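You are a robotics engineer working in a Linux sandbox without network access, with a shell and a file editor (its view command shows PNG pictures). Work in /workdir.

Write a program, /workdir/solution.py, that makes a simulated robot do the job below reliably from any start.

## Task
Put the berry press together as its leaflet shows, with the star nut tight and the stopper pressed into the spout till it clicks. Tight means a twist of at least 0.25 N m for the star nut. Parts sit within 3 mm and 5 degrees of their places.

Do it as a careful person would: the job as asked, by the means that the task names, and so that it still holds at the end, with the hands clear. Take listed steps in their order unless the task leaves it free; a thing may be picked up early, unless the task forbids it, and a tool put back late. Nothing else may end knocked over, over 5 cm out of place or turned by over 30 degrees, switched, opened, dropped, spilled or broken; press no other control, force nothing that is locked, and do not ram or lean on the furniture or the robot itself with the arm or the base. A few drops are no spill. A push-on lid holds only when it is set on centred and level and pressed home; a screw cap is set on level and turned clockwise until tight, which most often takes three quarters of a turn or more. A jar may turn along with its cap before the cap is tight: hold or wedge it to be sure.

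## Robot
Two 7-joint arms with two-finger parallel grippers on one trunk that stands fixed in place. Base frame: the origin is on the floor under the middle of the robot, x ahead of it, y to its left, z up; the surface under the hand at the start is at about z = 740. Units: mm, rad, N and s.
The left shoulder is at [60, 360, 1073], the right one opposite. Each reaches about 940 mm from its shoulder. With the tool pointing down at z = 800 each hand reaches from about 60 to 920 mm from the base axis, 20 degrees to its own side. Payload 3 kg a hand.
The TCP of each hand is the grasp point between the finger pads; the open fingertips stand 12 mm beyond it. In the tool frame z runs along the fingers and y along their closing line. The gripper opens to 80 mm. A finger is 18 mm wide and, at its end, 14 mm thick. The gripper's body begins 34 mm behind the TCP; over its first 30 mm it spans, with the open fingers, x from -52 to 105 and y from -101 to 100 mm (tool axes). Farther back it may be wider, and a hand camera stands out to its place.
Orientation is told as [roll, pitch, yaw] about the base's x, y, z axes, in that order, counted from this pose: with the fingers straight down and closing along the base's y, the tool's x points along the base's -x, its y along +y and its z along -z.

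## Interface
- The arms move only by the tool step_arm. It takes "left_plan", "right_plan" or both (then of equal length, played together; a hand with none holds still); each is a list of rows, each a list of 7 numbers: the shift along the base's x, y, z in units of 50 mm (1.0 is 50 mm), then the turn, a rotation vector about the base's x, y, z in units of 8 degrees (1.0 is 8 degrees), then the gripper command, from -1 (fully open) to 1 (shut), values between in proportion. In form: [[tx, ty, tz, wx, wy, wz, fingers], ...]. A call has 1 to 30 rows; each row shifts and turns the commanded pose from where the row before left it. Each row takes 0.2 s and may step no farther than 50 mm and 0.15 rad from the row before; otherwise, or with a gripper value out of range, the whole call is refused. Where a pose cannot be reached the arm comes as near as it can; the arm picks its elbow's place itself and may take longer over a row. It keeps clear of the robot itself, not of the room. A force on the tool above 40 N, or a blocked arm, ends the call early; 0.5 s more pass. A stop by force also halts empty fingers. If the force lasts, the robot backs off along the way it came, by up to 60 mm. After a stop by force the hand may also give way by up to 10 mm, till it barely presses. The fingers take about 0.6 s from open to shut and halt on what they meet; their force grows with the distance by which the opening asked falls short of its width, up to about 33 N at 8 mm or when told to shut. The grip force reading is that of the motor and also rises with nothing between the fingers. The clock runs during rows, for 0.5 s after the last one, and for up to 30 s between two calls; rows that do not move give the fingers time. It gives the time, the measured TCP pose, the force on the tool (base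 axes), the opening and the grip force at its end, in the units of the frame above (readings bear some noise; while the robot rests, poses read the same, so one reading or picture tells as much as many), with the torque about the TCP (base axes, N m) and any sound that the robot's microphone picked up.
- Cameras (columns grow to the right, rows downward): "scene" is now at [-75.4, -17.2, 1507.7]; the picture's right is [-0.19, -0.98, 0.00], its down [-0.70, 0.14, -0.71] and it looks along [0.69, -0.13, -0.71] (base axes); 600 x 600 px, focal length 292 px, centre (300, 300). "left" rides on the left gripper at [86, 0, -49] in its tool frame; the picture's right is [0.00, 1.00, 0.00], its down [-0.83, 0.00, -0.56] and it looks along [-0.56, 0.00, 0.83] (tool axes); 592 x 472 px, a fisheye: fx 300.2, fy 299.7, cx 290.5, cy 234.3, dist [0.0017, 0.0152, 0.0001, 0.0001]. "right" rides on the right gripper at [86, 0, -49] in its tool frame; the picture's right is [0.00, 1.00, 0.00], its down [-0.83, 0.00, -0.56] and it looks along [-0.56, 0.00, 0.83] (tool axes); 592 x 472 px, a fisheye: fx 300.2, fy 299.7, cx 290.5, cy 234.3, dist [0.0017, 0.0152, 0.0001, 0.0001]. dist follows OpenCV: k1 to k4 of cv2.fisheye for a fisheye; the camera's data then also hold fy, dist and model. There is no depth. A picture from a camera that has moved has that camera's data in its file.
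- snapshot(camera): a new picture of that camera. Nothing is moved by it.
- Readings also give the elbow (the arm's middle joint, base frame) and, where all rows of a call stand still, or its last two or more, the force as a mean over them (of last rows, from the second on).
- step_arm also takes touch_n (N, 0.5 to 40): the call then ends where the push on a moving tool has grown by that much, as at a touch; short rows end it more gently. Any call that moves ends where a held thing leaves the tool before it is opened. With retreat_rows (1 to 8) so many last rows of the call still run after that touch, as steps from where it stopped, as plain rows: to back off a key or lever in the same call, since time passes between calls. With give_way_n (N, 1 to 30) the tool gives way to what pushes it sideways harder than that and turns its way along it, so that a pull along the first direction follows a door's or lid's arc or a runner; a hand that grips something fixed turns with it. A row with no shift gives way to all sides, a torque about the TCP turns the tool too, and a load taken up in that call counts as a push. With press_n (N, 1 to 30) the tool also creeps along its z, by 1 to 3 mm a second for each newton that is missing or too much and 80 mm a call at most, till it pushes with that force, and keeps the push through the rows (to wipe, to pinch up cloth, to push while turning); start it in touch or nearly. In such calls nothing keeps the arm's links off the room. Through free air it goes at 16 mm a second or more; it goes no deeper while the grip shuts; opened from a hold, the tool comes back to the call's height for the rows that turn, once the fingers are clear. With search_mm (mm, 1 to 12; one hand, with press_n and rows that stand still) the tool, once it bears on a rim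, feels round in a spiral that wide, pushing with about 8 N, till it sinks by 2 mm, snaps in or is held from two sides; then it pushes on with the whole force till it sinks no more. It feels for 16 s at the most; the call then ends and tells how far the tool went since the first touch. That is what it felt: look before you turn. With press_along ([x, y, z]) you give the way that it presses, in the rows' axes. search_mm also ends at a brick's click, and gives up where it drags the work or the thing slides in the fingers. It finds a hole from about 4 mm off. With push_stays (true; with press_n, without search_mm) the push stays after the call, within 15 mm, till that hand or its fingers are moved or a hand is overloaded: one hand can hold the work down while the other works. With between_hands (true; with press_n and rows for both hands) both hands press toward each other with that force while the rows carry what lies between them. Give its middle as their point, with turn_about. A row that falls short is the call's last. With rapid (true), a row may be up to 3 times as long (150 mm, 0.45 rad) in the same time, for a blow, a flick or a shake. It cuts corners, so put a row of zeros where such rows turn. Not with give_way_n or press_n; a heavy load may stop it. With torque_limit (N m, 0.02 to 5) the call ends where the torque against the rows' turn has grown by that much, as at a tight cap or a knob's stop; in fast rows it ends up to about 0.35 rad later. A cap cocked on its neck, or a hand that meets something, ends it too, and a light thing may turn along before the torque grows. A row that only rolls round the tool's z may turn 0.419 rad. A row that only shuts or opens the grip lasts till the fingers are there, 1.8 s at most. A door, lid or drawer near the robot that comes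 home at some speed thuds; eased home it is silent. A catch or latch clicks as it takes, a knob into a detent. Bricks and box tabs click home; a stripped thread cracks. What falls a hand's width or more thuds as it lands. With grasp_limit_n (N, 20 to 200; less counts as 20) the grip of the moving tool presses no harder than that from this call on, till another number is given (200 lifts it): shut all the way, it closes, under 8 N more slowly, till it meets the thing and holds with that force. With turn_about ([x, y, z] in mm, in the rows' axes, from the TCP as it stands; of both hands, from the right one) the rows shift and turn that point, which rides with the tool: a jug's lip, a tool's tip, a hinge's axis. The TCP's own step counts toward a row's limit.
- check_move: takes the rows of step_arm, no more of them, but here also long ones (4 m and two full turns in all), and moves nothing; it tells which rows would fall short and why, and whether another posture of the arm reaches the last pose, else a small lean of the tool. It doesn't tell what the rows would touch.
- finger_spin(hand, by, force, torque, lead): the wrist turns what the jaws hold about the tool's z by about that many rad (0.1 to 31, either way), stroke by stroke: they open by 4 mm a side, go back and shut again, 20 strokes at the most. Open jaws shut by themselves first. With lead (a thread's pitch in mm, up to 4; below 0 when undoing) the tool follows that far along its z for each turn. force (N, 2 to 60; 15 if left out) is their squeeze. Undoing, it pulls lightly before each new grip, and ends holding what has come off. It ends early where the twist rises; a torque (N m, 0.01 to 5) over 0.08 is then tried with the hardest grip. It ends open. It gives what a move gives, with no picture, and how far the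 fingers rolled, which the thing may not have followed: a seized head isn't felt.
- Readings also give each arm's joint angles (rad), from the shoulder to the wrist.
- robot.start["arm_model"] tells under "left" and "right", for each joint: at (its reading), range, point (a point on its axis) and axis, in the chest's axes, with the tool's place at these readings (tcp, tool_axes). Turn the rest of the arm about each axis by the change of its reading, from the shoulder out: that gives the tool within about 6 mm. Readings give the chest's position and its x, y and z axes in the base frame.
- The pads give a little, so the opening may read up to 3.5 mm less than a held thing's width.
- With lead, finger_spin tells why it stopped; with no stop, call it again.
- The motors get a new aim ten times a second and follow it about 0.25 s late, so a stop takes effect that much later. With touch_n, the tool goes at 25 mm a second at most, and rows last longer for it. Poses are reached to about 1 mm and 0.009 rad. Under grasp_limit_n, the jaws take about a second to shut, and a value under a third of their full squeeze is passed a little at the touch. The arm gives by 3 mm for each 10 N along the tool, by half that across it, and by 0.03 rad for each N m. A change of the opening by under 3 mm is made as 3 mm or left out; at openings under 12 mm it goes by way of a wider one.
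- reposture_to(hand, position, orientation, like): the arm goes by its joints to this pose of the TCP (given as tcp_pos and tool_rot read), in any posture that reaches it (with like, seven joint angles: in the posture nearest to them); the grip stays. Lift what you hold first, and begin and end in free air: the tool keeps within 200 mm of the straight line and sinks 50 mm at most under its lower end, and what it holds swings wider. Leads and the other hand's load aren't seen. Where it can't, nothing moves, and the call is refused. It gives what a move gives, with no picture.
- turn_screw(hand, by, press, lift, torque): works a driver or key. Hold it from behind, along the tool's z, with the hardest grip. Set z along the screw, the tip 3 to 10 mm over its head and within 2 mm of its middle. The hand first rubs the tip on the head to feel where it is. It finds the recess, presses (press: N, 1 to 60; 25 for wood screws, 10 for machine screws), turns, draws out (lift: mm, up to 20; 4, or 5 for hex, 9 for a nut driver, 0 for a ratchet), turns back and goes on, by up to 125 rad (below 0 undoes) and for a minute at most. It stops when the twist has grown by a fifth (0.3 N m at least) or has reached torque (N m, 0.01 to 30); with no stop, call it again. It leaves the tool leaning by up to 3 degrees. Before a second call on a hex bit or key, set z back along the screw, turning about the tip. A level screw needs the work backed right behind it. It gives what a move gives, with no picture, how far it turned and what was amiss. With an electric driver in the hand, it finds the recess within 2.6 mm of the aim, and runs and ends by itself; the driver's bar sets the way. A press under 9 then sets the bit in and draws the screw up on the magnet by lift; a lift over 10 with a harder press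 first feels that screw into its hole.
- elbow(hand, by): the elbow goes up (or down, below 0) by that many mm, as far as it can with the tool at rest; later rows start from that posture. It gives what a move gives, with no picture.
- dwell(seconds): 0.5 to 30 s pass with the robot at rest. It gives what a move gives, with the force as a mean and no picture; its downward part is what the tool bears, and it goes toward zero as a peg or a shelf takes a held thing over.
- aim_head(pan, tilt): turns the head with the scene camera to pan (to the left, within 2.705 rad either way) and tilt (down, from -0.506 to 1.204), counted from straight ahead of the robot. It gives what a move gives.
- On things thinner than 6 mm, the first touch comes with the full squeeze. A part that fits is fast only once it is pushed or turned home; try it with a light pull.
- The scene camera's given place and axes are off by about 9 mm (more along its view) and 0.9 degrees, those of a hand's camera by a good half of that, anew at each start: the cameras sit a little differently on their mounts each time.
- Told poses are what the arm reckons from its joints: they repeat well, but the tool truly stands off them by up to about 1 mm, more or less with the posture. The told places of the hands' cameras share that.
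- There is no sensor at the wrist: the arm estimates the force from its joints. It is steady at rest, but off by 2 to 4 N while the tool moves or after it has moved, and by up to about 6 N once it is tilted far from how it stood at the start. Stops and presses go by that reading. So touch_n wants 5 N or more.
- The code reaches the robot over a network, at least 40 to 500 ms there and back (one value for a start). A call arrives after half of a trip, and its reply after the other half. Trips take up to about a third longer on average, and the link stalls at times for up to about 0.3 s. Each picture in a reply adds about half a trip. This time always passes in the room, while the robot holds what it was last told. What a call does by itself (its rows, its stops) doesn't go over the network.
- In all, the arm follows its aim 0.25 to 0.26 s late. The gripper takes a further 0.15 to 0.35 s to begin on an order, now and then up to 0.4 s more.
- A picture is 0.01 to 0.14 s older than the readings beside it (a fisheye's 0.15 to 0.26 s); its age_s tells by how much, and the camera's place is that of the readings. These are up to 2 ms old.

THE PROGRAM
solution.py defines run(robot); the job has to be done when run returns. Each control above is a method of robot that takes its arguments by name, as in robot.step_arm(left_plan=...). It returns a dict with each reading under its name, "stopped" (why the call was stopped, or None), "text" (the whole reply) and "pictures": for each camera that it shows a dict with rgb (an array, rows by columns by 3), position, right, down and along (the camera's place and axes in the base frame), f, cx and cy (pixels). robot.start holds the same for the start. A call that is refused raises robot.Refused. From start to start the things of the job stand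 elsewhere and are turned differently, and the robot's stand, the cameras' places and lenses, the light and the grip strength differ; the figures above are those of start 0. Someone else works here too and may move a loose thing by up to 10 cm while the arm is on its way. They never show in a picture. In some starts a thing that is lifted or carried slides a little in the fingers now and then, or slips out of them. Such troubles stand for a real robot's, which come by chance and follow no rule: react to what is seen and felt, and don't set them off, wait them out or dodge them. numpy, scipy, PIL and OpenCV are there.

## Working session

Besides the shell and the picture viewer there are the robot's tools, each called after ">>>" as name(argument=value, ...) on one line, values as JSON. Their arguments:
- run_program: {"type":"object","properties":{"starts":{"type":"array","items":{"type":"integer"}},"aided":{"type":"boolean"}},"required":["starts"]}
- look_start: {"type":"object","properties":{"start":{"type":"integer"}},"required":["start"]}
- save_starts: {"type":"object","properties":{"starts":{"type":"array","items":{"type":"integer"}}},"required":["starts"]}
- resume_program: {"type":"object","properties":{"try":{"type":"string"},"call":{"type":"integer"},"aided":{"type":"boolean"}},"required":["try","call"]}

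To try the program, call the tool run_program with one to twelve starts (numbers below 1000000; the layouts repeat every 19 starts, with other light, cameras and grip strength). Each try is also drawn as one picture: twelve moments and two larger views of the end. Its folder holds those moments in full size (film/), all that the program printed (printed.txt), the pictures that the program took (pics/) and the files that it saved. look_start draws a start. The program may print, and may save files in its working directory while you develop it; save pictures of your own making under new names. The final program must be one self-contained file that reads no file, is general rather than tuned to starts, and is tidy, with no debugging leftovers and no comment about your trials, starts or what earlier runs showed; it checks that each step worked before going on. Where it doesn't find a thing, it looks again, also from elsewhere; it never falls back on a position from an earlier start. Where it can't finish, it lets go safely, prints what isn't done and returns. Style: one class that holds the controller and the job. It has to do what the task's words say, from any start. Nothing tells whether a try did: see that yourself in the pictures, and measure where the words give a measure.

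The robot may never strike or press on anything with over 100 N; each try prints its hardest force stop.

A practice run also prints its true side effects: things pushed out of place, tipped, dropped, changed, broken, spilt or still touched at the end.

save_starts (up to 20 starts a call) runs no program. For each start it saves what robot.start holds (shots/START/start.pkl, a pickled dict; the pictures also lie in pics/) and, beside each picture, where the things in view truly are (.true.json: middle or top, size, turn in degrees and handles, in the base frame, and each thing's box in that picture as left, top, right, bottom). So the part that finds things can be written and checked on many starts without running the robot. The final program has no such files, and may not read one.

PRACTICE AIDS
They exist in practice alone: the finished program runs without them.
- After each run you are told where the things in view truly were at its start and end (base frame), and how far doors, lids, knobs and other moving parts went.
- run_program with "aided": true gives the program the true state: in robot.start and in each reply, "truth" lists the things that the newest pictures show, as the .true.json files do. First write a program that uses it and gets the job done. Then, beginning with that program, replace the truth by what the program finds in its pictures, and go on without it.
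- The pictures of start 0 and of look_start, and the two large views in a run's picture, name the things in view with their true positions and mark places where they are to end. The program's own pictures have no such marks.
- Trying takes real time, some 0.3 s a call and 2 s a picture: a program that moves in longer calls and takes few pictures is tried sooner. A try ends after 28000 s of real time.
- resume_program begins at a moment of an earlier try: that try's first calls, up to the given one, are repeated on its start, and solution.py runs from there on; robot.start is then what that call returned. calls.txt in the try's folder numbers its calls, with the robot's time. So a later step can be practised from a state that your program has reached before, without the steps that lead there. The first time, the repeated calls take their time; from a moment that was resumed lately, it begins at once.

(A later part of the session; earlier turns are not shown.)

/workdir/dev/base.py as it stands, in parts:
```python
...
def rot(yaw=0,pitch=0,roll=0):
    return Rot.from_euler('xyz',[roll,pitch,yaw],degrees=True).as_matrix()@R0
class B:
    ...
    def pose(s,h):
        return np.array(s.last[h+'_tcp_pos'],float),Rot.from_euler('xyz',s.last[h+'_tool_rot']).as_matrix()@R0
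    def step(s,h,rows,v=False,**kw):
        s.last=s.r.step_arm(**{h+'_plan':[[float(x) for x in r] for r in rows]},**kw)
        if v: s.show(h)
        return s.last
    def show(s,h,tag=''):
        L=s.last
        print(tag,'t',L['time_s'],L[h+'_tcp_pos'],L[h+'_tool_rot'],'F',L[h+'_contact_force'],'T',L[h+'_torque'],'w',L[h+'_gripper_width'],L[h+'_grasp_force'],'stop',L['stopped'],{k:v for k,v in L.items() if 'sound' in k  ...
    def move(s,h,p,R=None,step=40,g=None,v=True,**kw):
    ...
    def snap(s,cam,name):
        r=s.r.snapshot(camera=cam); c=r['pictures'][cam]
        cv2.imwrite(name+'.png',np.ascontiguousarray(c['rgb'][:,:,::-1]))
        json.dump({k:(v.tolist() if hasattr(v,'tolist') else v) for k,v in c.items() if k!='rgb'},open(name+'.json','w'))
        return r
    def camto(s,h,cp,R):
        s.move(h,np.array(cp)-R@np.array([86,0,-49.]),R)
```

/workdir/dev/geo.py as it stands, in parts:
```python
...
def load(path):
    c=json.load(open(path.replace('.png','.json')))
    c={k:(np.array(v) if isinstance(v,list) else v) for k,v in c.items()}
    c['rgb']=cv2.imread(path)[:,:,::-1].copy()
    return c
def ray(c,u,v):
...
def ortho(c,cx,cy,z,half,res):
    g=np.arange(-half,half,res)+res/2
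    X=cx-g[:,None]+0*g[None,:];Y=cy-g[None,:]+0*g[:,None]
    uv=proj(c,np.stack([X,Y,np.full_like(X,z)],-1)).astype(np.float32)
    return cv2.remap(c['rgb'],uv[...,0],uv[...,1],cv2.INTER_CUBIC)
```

>>> run_program(starts=[0])

```text
start 0: the program ran to its end; ended at 118 s after 76 calls; force stops 0; side effects: none; picture: runs/003_start0/film.png
truly, at the start (base frame, mm): oak stave middle [639.0, 258.0, 796.0], turned -98.0 degrees; oak stave middle [633.0, 219.0, 796.0], turned -98.0 degrees; oak stave middle [627.0, 179.0, 796.0], turned -98.0 degrees; oak stave middle [622.0, 140.0, 796.0], turned -98.0 degrees; oak stave middle [681.0, 252.0, 796.0], turned -98.0 degrees; oak stave middle [675.0, 213.0, 796.0], turned -98.0 degrees; oak stave middle [669.0, 173.0, 796.0], turned -98.0 degrees; oak stave middle [663.0, 133.0, 796.0], turned -98.0 degrees; oak stave middle [722.0, 246.0, 796.0], turned -98.0 degrees; oak stave middle [716.0, 207.0, 796.0], turned -98.0 degrees; oak stave middle [710.0, 167.0, 796.0], turned -98.0 degrees; oak stave middle [705.0, 127.0, 796.0], turned -98.0 degrees; drain disc middle [462.0, -237.0, 750.0], turned 135.0 degrees; beech plunger middle [441.0, -451.0, 766.0], turned 154.0 degrees; basket hoop middle [663.0, -254.0, 749.0], turned 119.0 degrees; walnut spacer middle [665.0, -433.0, 751.0], turned -83.0 degrees
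truly, at the end (base frame, mm): oak stave middle [639.0, 258.0, 796.0], turned -98.0 degrees; oak stave middle [633.0, 219.0, 796.0], turned -98.0 degrees; oak stave middle [627.0, 179.0, 796.0], turned -98.0 degrees; oak stave middle [622.0, 140.0, 796.0], turned -98.0 degrees; oak stave middle [681.0, 252.0, 796.0], turned -98.0 degrees; oak stave middle [675.0, 213.0, 796.0], turned -98.0 degrees; oak stave middle [669.0, 173.0, 796.0], turned -98.0 degrees; oak stave middle [663.0, 133.0, 796.0], turned -98.0 degrees; oak stave middle [722.0, 246.0, 796.0], turned -98.0 degrees; oak stave middle [716.0, 207.0, 796.0], turned -98.0 degrees; oak stave middle [710.0, 167.0, 796.0], turned -98.0 degrees; oak stave middle [705.0, 127.0, 796.0], turned -98.0 degrees; drain disc middle [462.0, -237.0, 750.0], turned 135.0 degrees; beech plunger middle [441.0, -451.0, 766.0], turned 154.0 degrees; basket hoop middle [663.0, -254.0, 749.0], turned 119.0 degrees; walnut spacer middle [665.0, -433.0, 751.0], turned -83.0 degrees
 F [0.5, -0.6, -1.7] T [0.23, -0.09, -0.1] w 80.1 0.0 stop None {}
move [ 448.2 -451.   831.7] t 54.0 [447.6, -451.8, 831.4] [0.003, 0.002, 0.0] F [0.6, 0.4, 0.4] T [-0.06, 0.06, -0.09] w 80.1 0.1 stop None {}
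move [ 413.9 -451.   826.4] t 56.4 [413.7, -451.1, 826.4] [-0.005, -0.52, -0.003] F [0.8, -1.5, -2.0] T [0.28, 0.07, -0.05] w 80.1 0.0 stop None {}
move [ 683.5 -433.   800.2] t 63.9 [684.3, -433.5, 800.5] [0.003, -0.005, -0.002] F [0.9, 0.4, 1.0] T [0.04, 0.04, -0.13] w 80.1 0.0 stop None {}
move [ 660.5 -433.   803.3] t 66.2 [660.6, -433.2, 803.5] [-0.007, -0.436, 0.005] F [0.1, 0.2, -1.3] T [0.21, -0.12, -0.05] w 80.1 0.0 stop None {}
move [ 664.6 -254.   825. ] t 72.7 [664.6, -252.9, 825.2] [-0.005, 0.003, -0.002] F [0.4, 0.3, -0.7] T [0.05, 0.15, -0.01] w 80.1 0.0 stop None {}
move [ 636.8 -269.1  818.7] t 75.1 [636.6, -268.8, 819.3] [-0.004, -0.44, 0.534] F [-0.5, 0.3, -2.0] T [0.38, -0.04, -0.12] w 80.1 0.0 stop None {}
move [ 600 -250 1050] t 77.7 [599.0, -250.5, 1050.1] [0.004, 0.002, -0.002] F [1.0, 0.5, -0.2] T [-0.04, 0.18, -0.02] w 80.1 0.1 stop None {}
move [ 450 -400 1050] t 80.5 [451.9, -399.0, 1050.0] [-0.001, -0.002, -0.002] F [0.1, 0.5, -0.2] T [-0.04, 0.1, -0.06] w 80.1 0.1 stop None {}
move [673.6 193.  921. ] t 86.6 [673.3, 193.1, 920.6] [0.0, 0.002, 0.0] F [0.3, -1.3, -1.1] T [0.12, 0.19, 0.08] w 80.1 0.2 stop None {}
move [608.9 193.  868.8] t 89.6 [609.7, 192.8, 868.5] [-0.003, -0.527, -0.001] F [0.9, -2.7, -2.4] T [0.33, 0.19, 0.22] w 80.1 0.1 stop None {}
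move [511.5 191.  810.2] t 95.8 [511.8, 191.1, 810.7] [0.0, 0.002, 0.005] F [-0.5, -0.6, -1.3] T [0.12, 0.02, 0.13] w 80.1 0.1 stop None {}
move [483.9 191.  807.7] t 97.9 [483.0, 191.2, 807.7] [0.005, -0.524, -0.004] F [0.5, -0.7, -1.7] T [0.14, 0.16, 0.18] w 80.1 0.0 stop None {}
move [419.5 265.  805.2] t 103.4 [419.5, 264.4, 805.0] [0.004, 0.0, 0.003] F [-0.7, -1.9, 1.8] T [0.21, 0.08, 0.16] w 80.1 0.0 stop None {}
move [391.9 265.  807.7] t 106.0 [392.3, 266.4, 808.5] [0.0, -0.531, -0.005] F [0.8, -1.1, -1.0] T [0.11, 0.31, 0.21] w 80.1 0.0 stop None {}
move [464.5  63.  805.2] t 112.5 [463.9, 62.8, 804.9] [0.0, 0.004, -0.002] F [0.6, -2.4, -0.2] T [0.32, 0.25, 0.11] w 80.1 0.0 stop None {}
move [436.9  63.  807.7] t 114.7 [437.6, 63.1, 808.8] [-0.004, -0.527, 0.0] F [1.8, -1.8, -3.3] T [0.21, 0.29, 0.2] w 80.1 0.1 stop None {}
move [ 450  200 1000] t 118.1 [450.9, 199.4, 999.4] [0.003, 0.002, -0.005] F [-1.6, -0.7, -2.9] T [0.07, -0.08, 0.04] w 80.1 0.0 stop None {}
```

```bash
cd /workdir; cat > dev/mont.py <<'EOF'
import cv2,numpy as np,sys
def mont(paths,out='view/a.png',cols=3,rot=True,scale=1,crop=None):
    ims=[]
    for p in paths:
        im=cv2.imread(p)
        if crop: im=im[crop[1]:crop[3],crop[0]:crop[2]]
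        if rot and 'scene' not in p: im=cv2.rotate(im,cv2.ROTATE_180)
        im=cv2.resize(im,None,fx=scale,fy=scale,interpolation=cv2.INTER_CUBIC if scale>1 else cv2.INTER_AREA)
        cv2.putText(im,p.split('/')[-1][:-4],(4,18),0,0.6,(255,255,0),2)
        ims.append(im)
    H=max(i.shape[0] for i in ims);W=max(i.shape[1] for i in ims)
    ims=[np.pad(i,((0,H-i.shape[0]),(0,W-i.shape[1]),(0,0))) for i in ims]
    while len(ims)%cols: ims.append(ims[0]*0)
    cv2.imwrite(out,np.vstack([np.hstack(ims[i:i+cols]) for i in range(0,len(ims),cols)]))
EOF
python3 -c "
import sys; sys.path.insert(0,'dev')
from mont import mont
d='runs/003_start0/'
mont([d+n+'.png' for n in 'base0 base1 base2 base3 base4 base5 spin0 base6 spout0'.split()])
mont([d+n+'.png' for n in 'spout1 disc0 disc1 pl0 pl1 sp0 sp1 hoop0 hoop1'.split()],'view/b.png')
mont([d+n+'.png' for n in 'rack0 rack1 wash0 wash1 nut0 nut1 stop0 stop1'.split()],'view/c.png')
"
```

```text
(no output)
```

View /workdir/view/a.png

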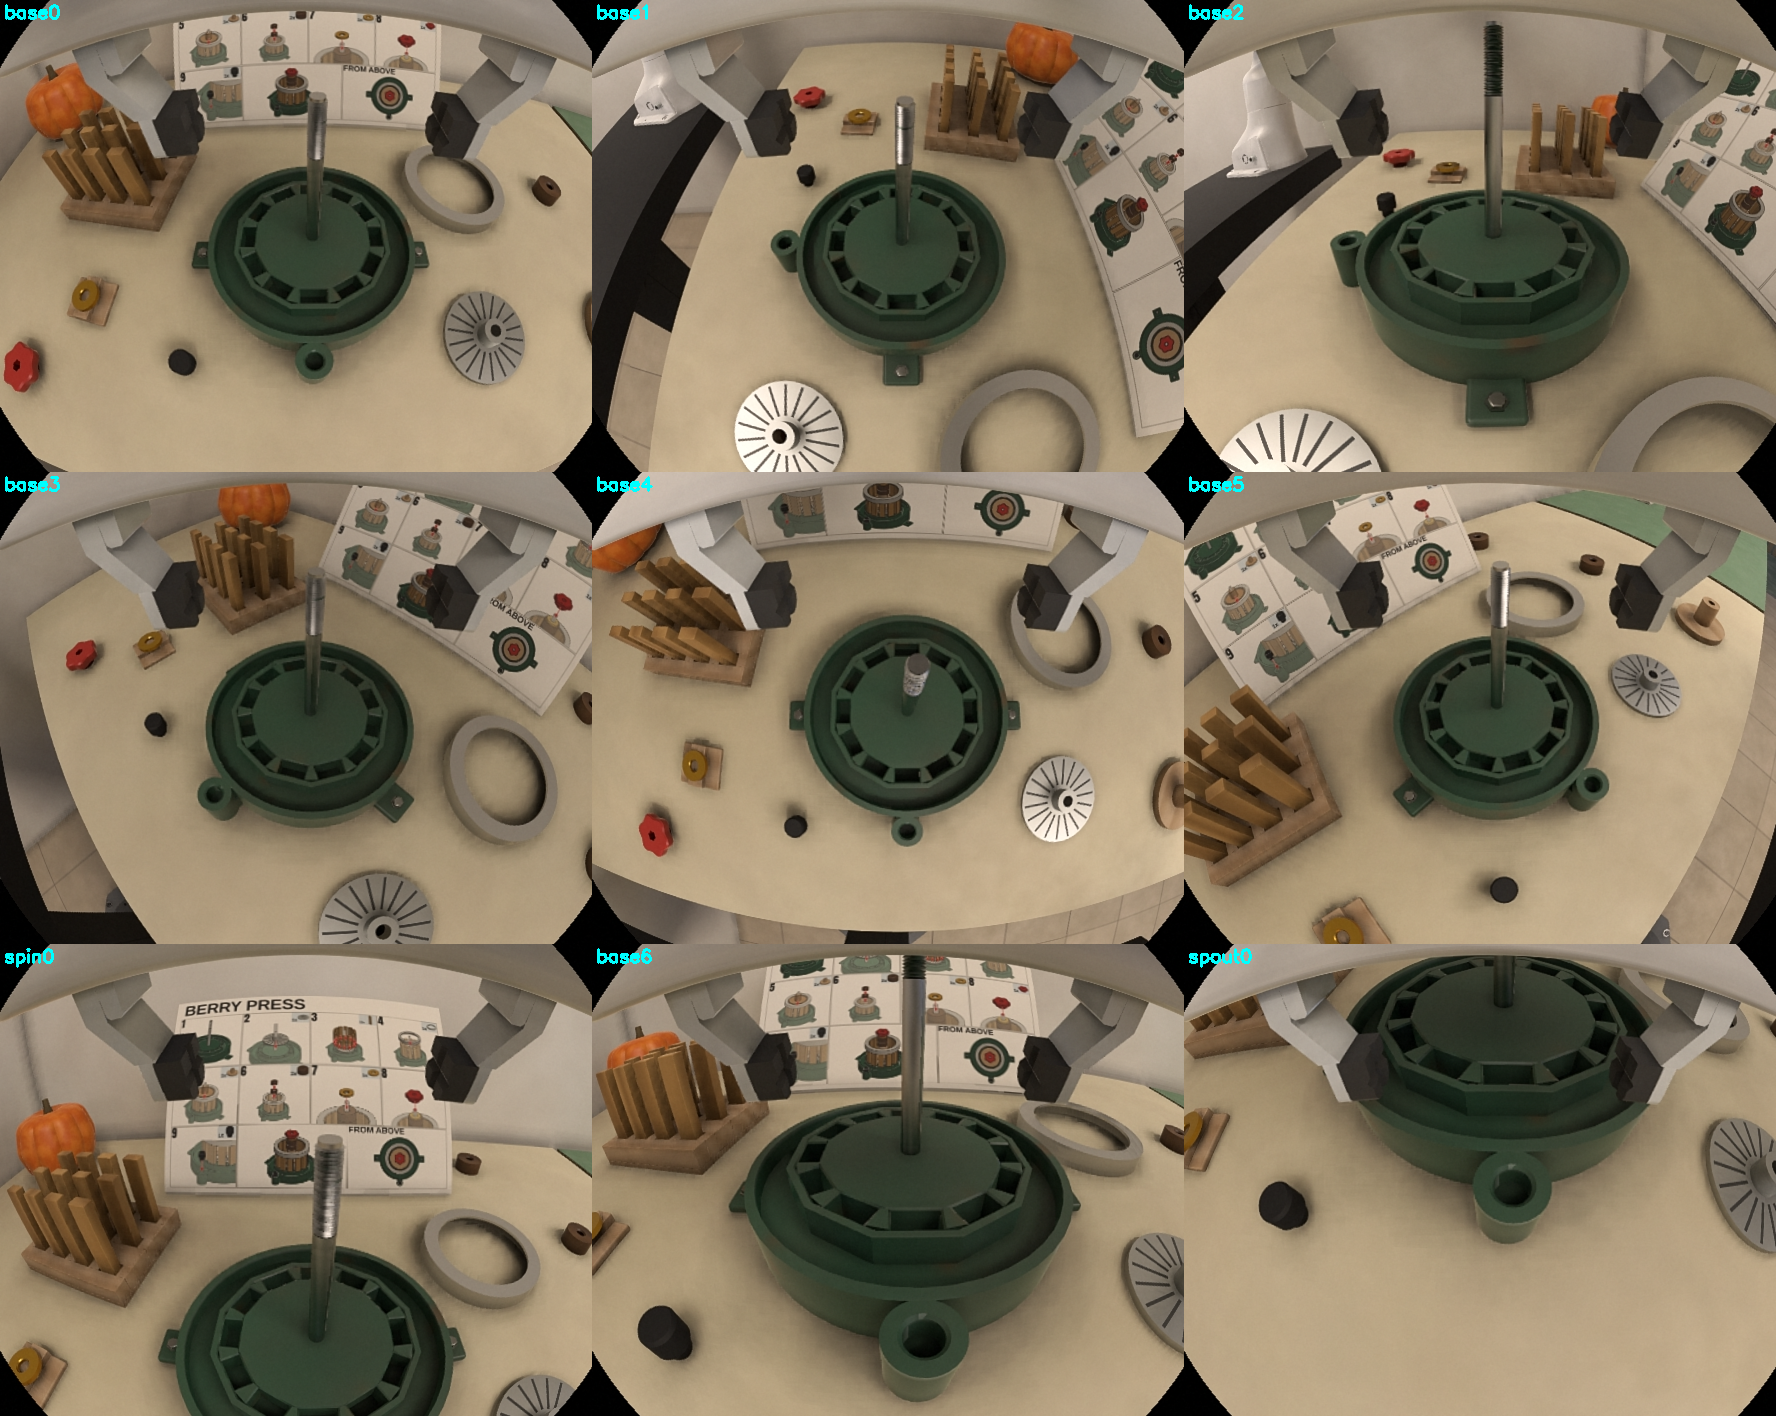

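View /workdir/view/b.png

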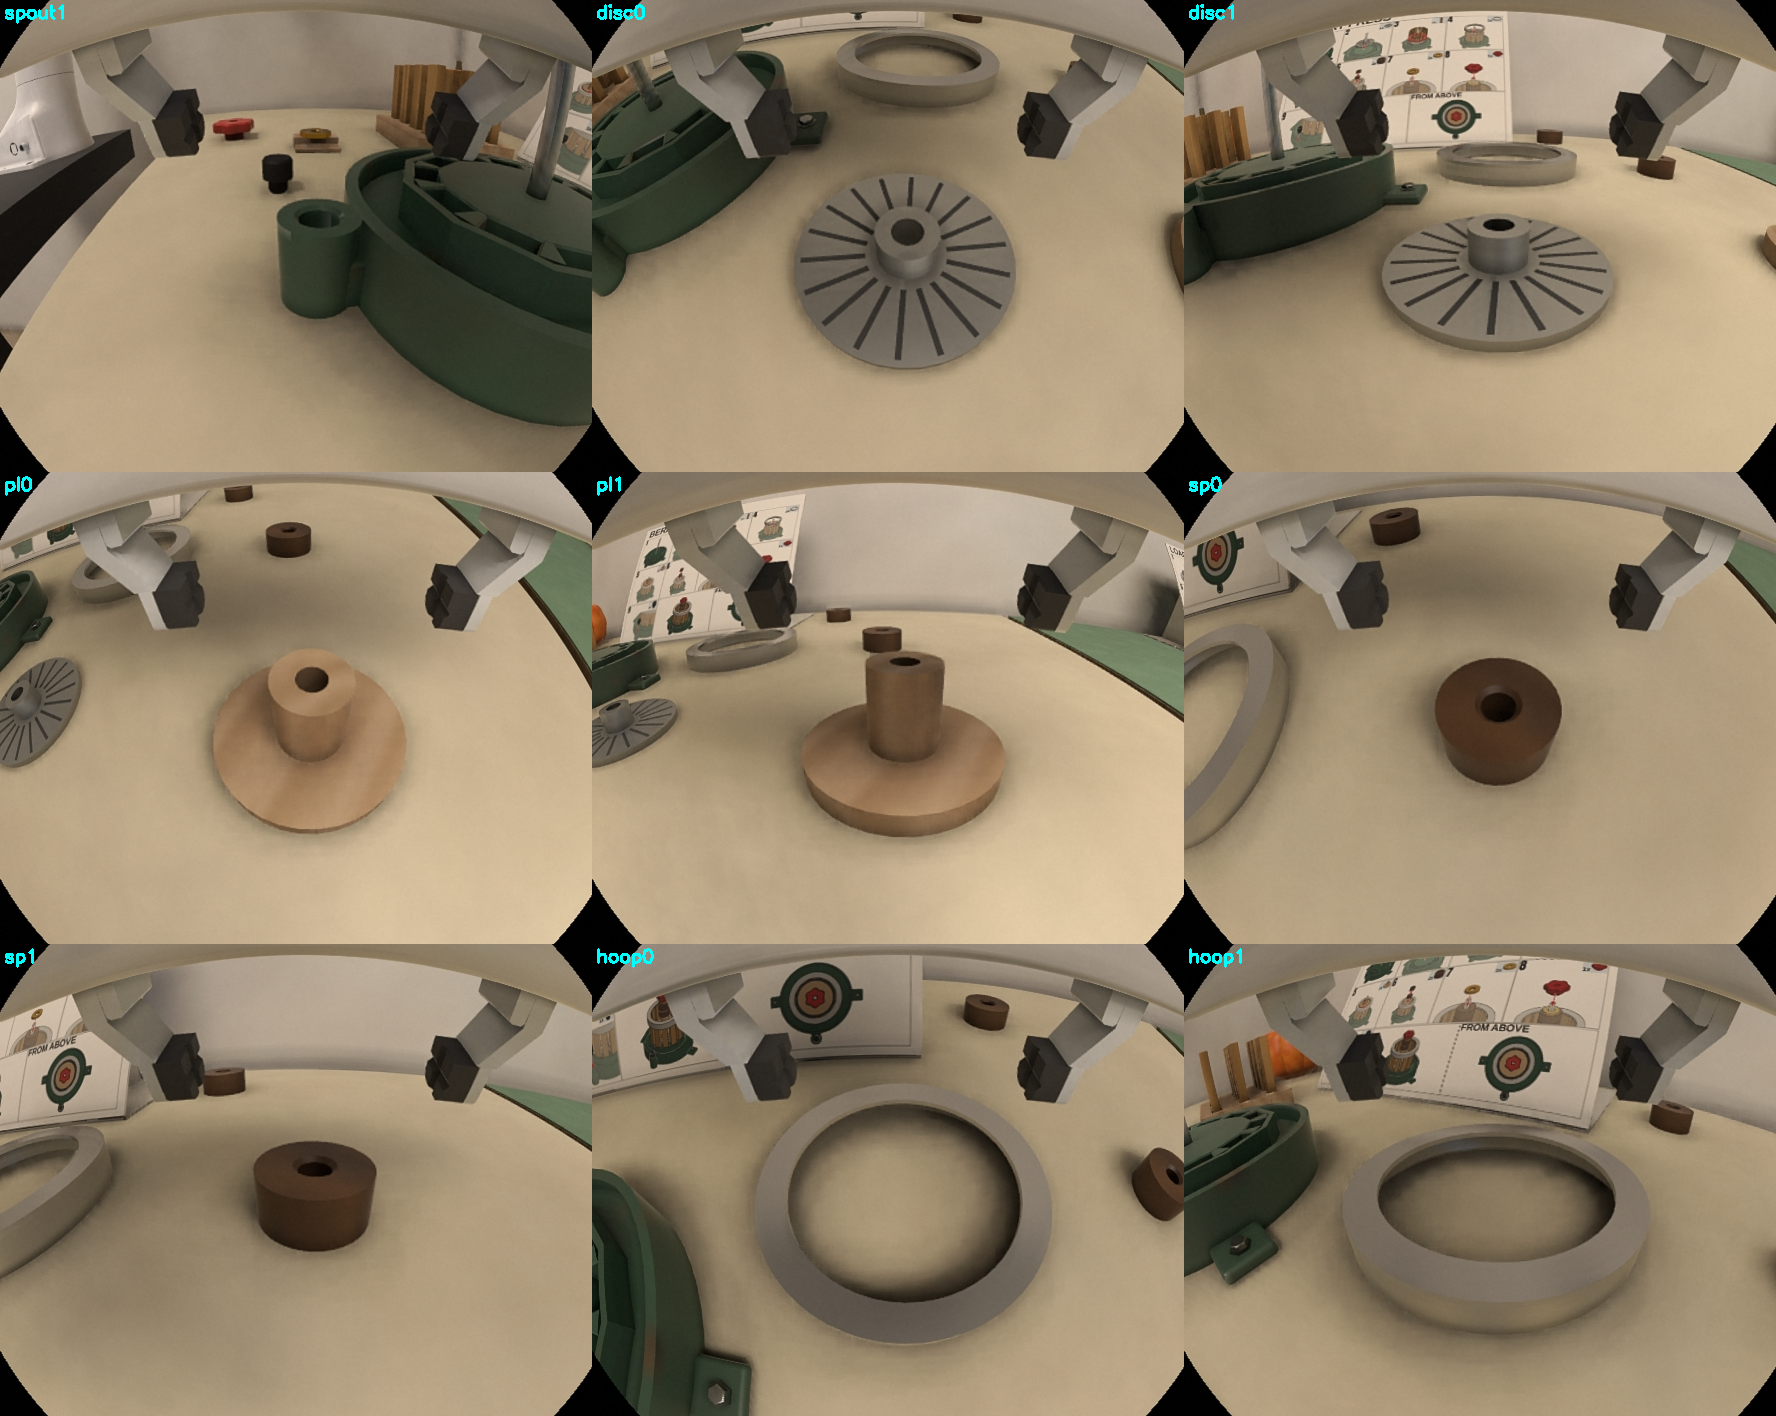

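View /workdir/view/c.png

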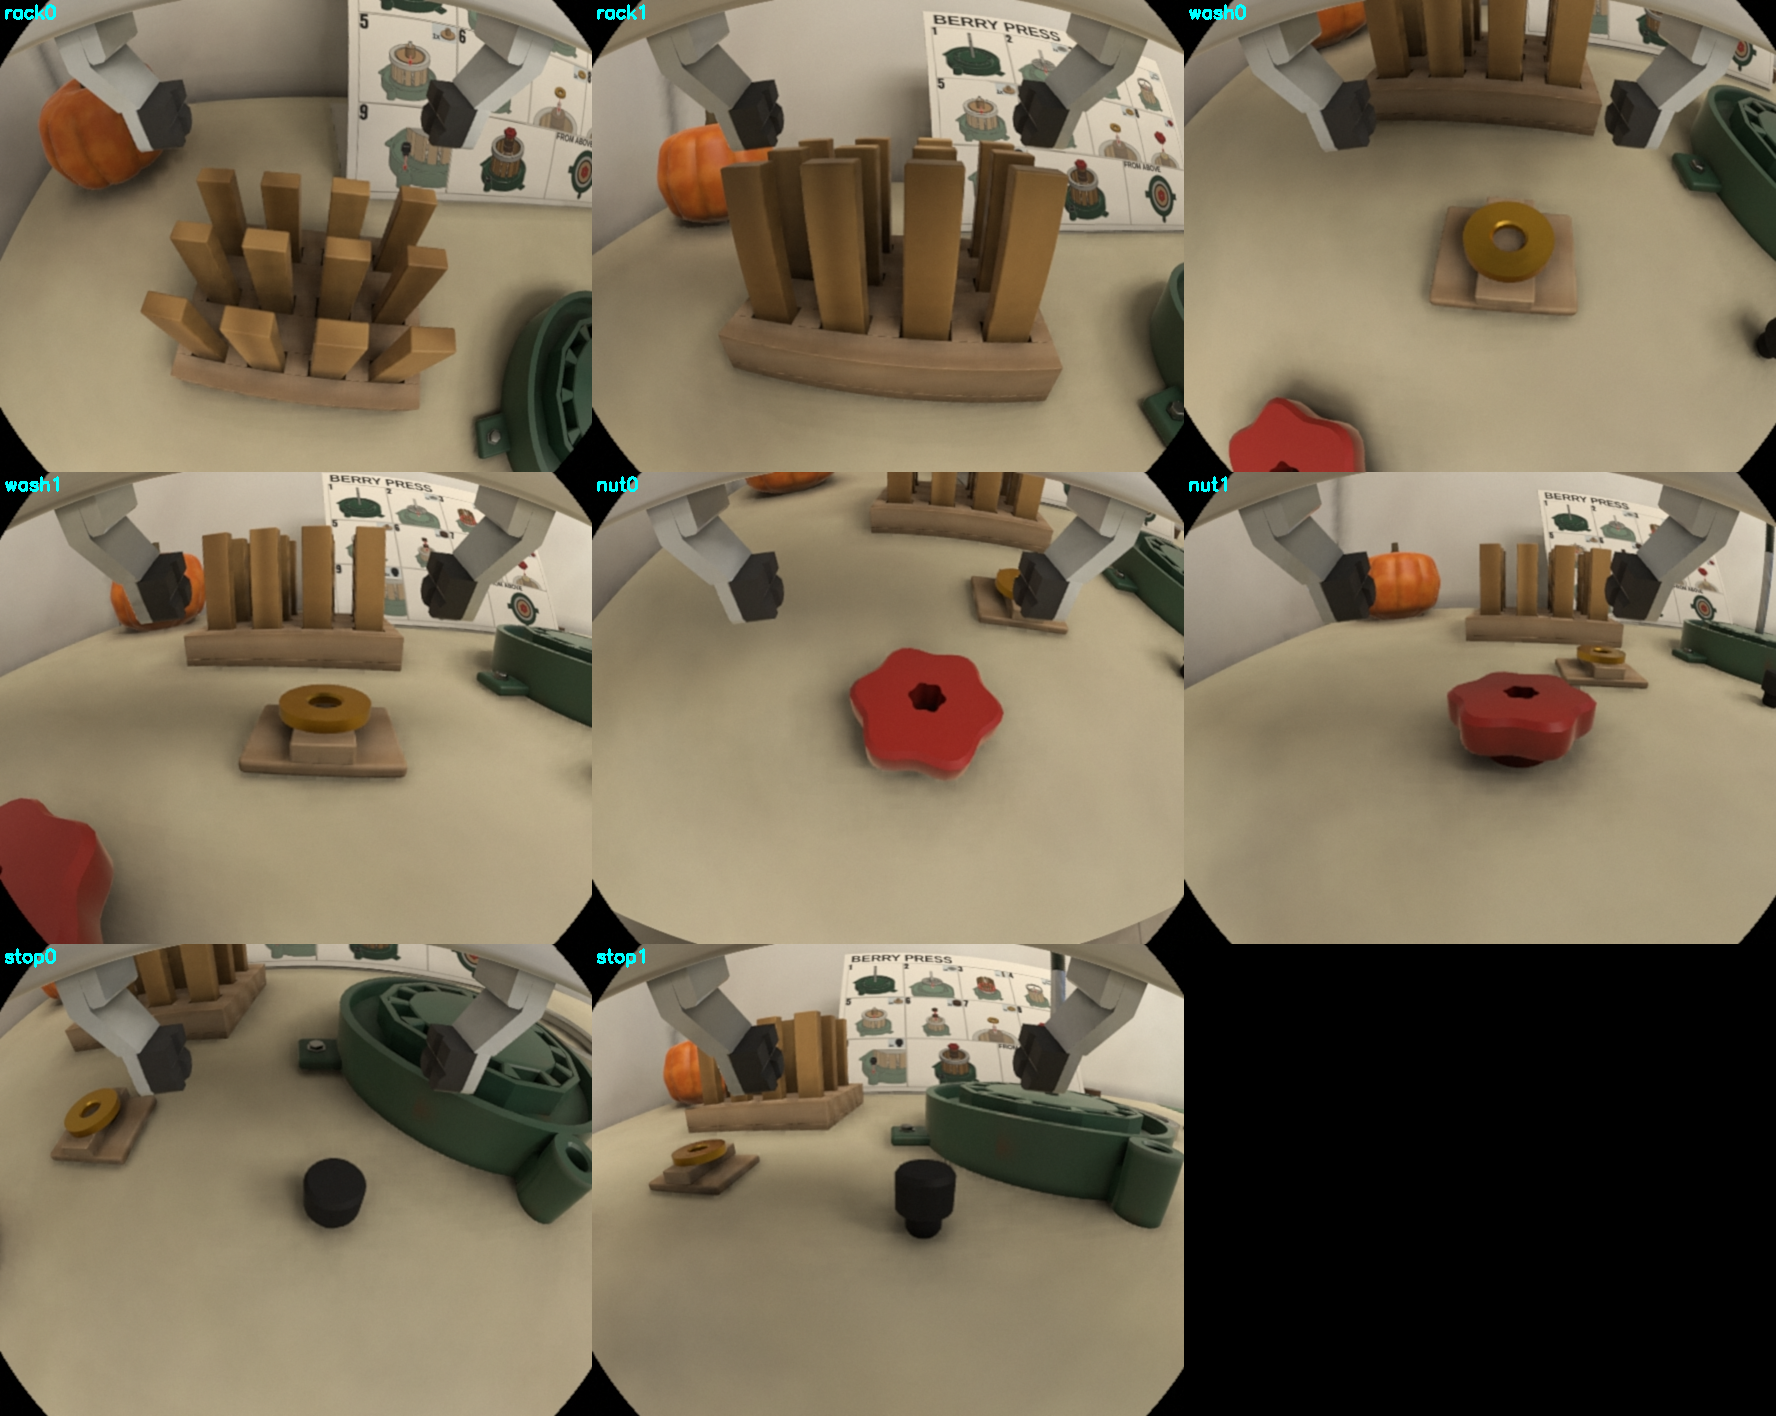

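```bash
cd /workdir
python3 -c "
import sys; sys.path.insert(0,'dev')
import cv2,numpy as np
d='runs/003_start0/'
def g(n,x0,y0,x1,y1,s):
    im=cv2.rotate(cv2.imread(d+n+'.png'),cv2.ROTATE_180)[y0:y1,x0:x1]
    im=(255*np.clip(im/255.*1.8,0,1)**0.7).astype(np.uint8)
    return cv2.resize(im,None,fx=s,fy=s,interpolation=cv2.INTER_CUBIC)
cv2.imwrite('view/a.png',np.vstack([g('base6',130,140,500,320,4),g('spout0',130,0,500,170,4)]))
"
```

```text
(no output)
```

View /workdir/view/a.png

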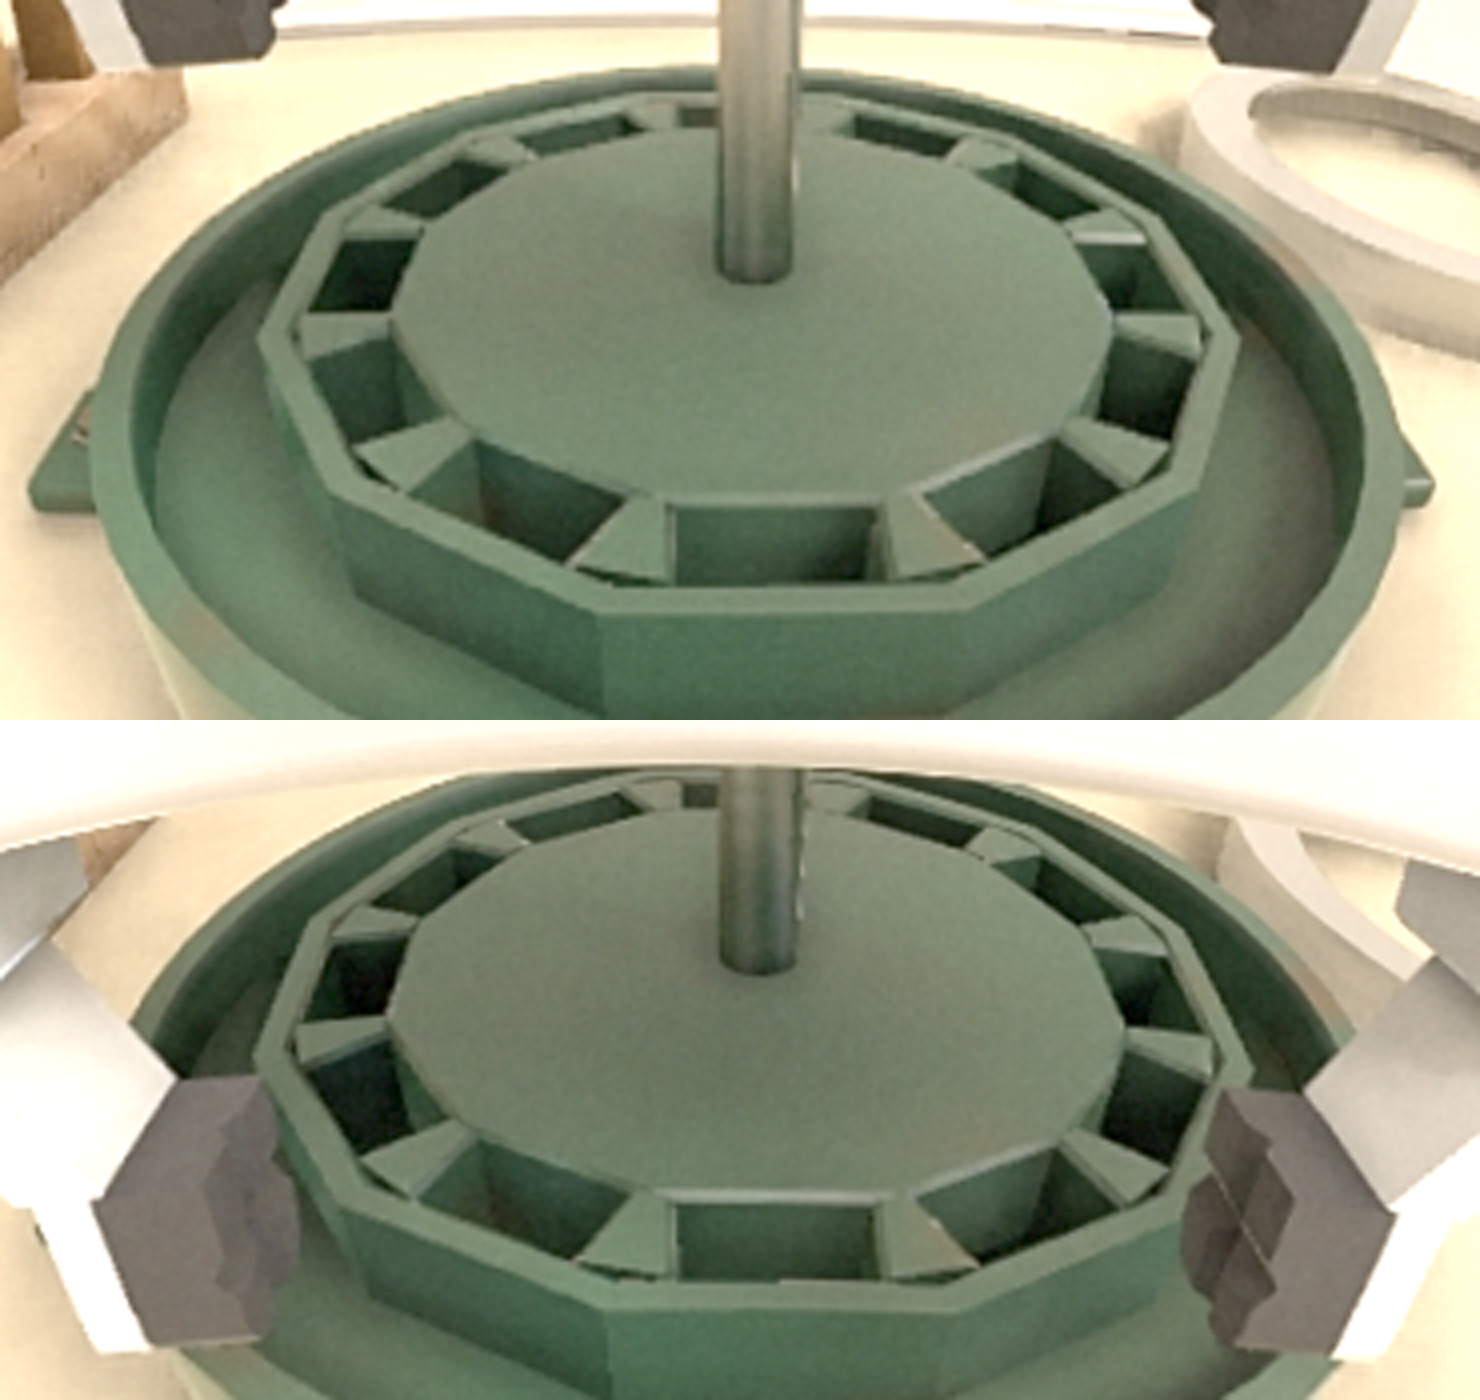

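```bash
cd /workdir; cat > dev/ba.py <<'EOF'
import sys; sys.path.insert(0,'dev')
from geo import *
from scipy.spatial.transform import Rotation as Rot
from scipy.optimize import least_squares
import itertools
def corr(c,x):
    M=np.array([c['right'],c['down'],c['along']]); d=dict(c)
    d['position']=c['position']+M.T@x[:3]
    M2=Rot.from_rotvec(x[3:6]/1000).as_matrix()@M
    d['right'],d['down'],d['along']=M2
    if len(x)>6:
        d['f']=c['f']+x[6]; d['fy']=c['fy']+x[6]
    return d
def ba(cs,nx=6):
    sift=cv2.SIFT_create(contrastThreshold=0.015)
    K=[]
    for c in cs:
        g=cv2.cvtColor(c['rgb'],cv2.COLOR_RGB2GRAY); m=np.zeros_like(g); m[10:300,30:-30]=255; m[300:420,200:400]=255
        k,d=sift.detectAndCompute(g,m); K.append((np.array([p.pt for p in k])-0.25,d))
    pairs=[]
    for i,j in itertools.combinations(range(len(cs)),2):
        if K[i][1] is None or K[j][1] is None: continue
        ms=[a for a,b in cv2.BFMatcher().knnMatch(K[i][1],K[j][1],k=2) if a.distance<0.7*b.distance]
        if len(ms)>3: pairs.append((i,j,K[i][0][[m.queryIdx for m in ms]],K[j][0][[m.trainIdx for m in ms]]))
    def res(x):
        cc=[corr(c,x) for c in cs]; out=[]
        for i,j,a,b in pairs:
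            d1=ray(cc[i],*a.T); d2=ray(cc[j],*b.T); t=cc[j]['position']-cc[i]['position']; t/=np.linalg.norm(t)
            e=np.cross(d1,d2)@t/np.sqrt(np.sum(np.cross(d1,t)**2,1)+np.sum(np.cross(d2,t)**2,1))
            out.append(e*300)
        return np.concatenate(out)
    x=np.zeros(nx)
    for s in (3,1,0.4):
        r=least_squares(res,x,loss='cauchy',f_scale=s); x=r.x
    e=res(x); print(len(e),(abs(e)<1).sum(),np.std(e[abs(e)<1]),x.round(2), np.sqrt(np.diag(np.linalg.inv(r.jac.T@r.jac))).round(2)*0.3)
    return x
if __name__=='__main__':
    d='runs/003_start0/'
    cs=[load(d+n+'.png') for n in 'base0 base1 base2 base3 base4 base5 spin0 base6 spout1 disc0 disc1 pl1 sp1 hoop0 hoop1'.split()]
    cs+=[load('runs/002_start0/'+n+'.png') for n in 'leaf_all leaf_a0 leaf_a1 leaf_a2 leaf_b0 leaf_b1 leaf_b2'.split()]+[load('shots/0/pics/000_right.png')]
    ba(cs); ba(cs,7)
    cs=[load(d+n+'.png') for n in 'rack0 rack1 wash0 wash1 nut0 nut1 stop0 stop1'.split()]+[load('shots/0/pics/000_left.png')]
    ba(cs)
EOF
python3 dev/ba.py
```

```text
11881 4650 0.40619736676274765 [ 6.04  5.49  1.86 -3.24 -4.64  0.58] [0.078 0.078 0.054 0.111 0.138 0.081]
11881 4656 0.4076185331439761 [ 5.94  5.25  0.89 -2.58 -4.76  0.57  0.87] [0.066 0.084 0.099 0.126 0.129 0.078 0.084]
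274 68 0.3532509725564342 [-1518.65   -15.15    16.98    33.49     6.34    -7.55] [29.847  0.978  0.474  1.302  1.182  0.684]
```

```bash
cd /workdir; cat > dev/t1.py <<'EOF'
import sys; sys.path.insert(0,'dev')
from ba import *
d='runs/003_start0/'
x=np.array([6.04,5.49,1.86,-3.24,-4.64,0.58])
C={n:corr(load(d+n+'.png'),x) for n in 'base0 base1 base2 base3 base4 base5 spin0 base6 spout0 spout1'.split()}
f=lambda u,v:(591-u,471-v)
print('spindle foot near',tri([C['base6'],C['spout0']],[f(130+755/4,140+284/4),f(130+758/4,(975-720)/4)]))
print('corner',tri([C['base6'],C['spout0']],[f(130+603/4,140+615/4),f(130+608/4,(1312-720)/4)]))
print('top',tri([C['base0'],C['base1'],C['base4'],C['spin0'],C['base5']],[f(317,95),f(905-592,99),f(917-592,663-472),f(330,1139-944),f(1501-1184,565-472)]))
ims=[]
for n in ['base4','base0','base1','base6']:
    o=ortho(C[n],560,-60,780,140,0.35)
    o=(255*np.clip(o/255.*1.8,0,1)**0.7).astype(np.uint8)
    for k in range(0,801,int(800/14*100)//100*1): pass
    for mm in range(-140,141,20):
        p=int((mm+140)/0.35); cv2.line(o,(p,0),(p,10),(255,0,0)); cv2.line(o,(0,p),(10,p),(255,0,0))
    ims.append(o[:,:,::-1])
cv2.imwrite('view/a.png',np.vstack([np.hstack(ims[:2]),np.hstack(ims[2:])]))
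EOF
python3 dev/t1.py
```

```text
spindle foot near [551.2171082  -57.95177325 782.60573854]
corner [485.78682475 -39.66746213 782.90134201]
top [559.26863853 -57.78787202 924.57428417]
```

View /workdir/view/a.png

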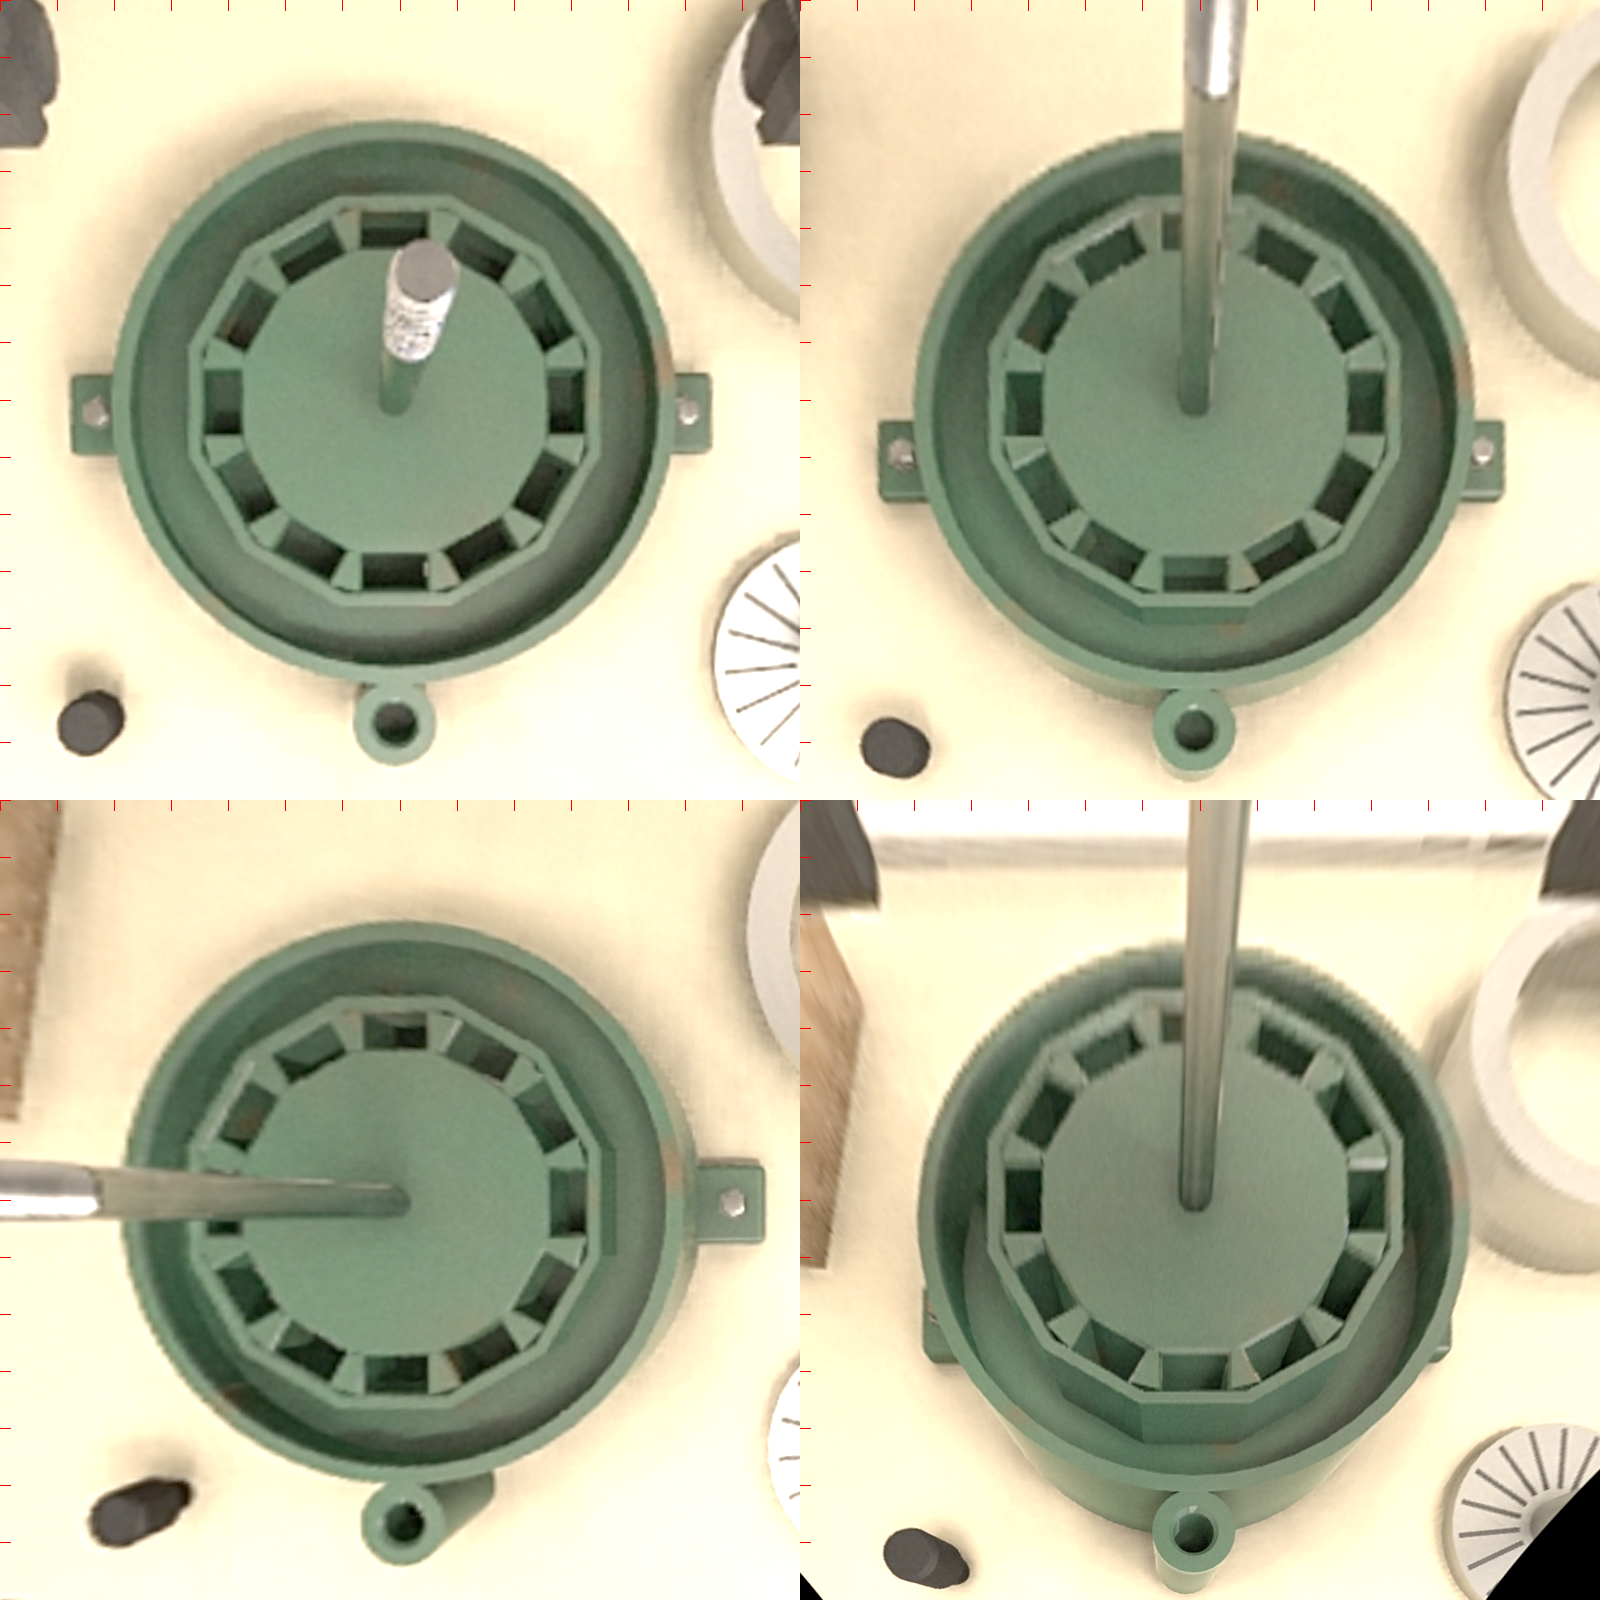

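```bash
cd /workdir; cat dev/base.py > solution.py; cat >> solution.py <<'EOF'
def probe(b,h,xy,R,z0,z1,tag):
    p,_=b.pose(h)
    b.move(h,[p[0],p[1],max(z0,p[2])],v=False)
    b.move(h,[xy[0],xy[1],z0],R,v=False); b.move(h,[xy[0],xy[1],z0],R,v=False)
    n=int(min(30,(z0-z1)/2.5))
    b.step(h,[[0,0,-(z0-z1)/n/50,0,0,0,b.g[h]]]*n,touch_n=6)
    b.show(h,tag); print('   ',[l for l in b.last['text'].split('\n') if not l.startswith(('left_','right_','chest','head','time'))])
    p,_=b.pose(h); b.move(h,[p[0],p[1],z0],v=False)
def run(robot):
    b=B(robot)
    b.g['left']=0.45
    b.move('left',[500,100,1050],rot())
    R=rot(90,-55)
    b.move('right',[500,-250,1100],R)
    b.camto('right',[480,-190,1080],R); b.snap('right','h0')
    b.move('left',[500,100,1050],rot(90)); b.snap('right','h1')
    b.move('left',[500,100,1050],rot(0))
    b.move('left',[500,100,1050],rot(-90)); b.snap('right','h2')
    b.move('left',[500,100,1050],rot(0))
    b.move('right',[450,-400,1050],rot())
    h='left'; S=np.array([559,-58.])
    b.g[h]=1
    b.move(h,[559,-58,1000],rot())
    probe(b,h,S,rot(),950,915,'tip on spindle')
    b.g[h]=-1
    probe(b,h,S,rot(),950,875,'palm centre')
    b.g[h]=0.6
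    for dx,dy in [(0,60),(0,-60),(15,60),(25,60),(35,60),(-15,60),(-25,60),(-35,60),(-45,60),(-30,0),(-40,0),(-50,0),(-60,0),(60,0)]:
        probe(b,h,S+[dx,dy],rot(),950,830,'spindle at tool x=%d y=%d'%(dx,-dy))
    probe(b,h,S+[-35,0],rot(),950,900,'x')
    b.move(h,[450,200,1000],rot())
EOF
```

```text
(no output)
```

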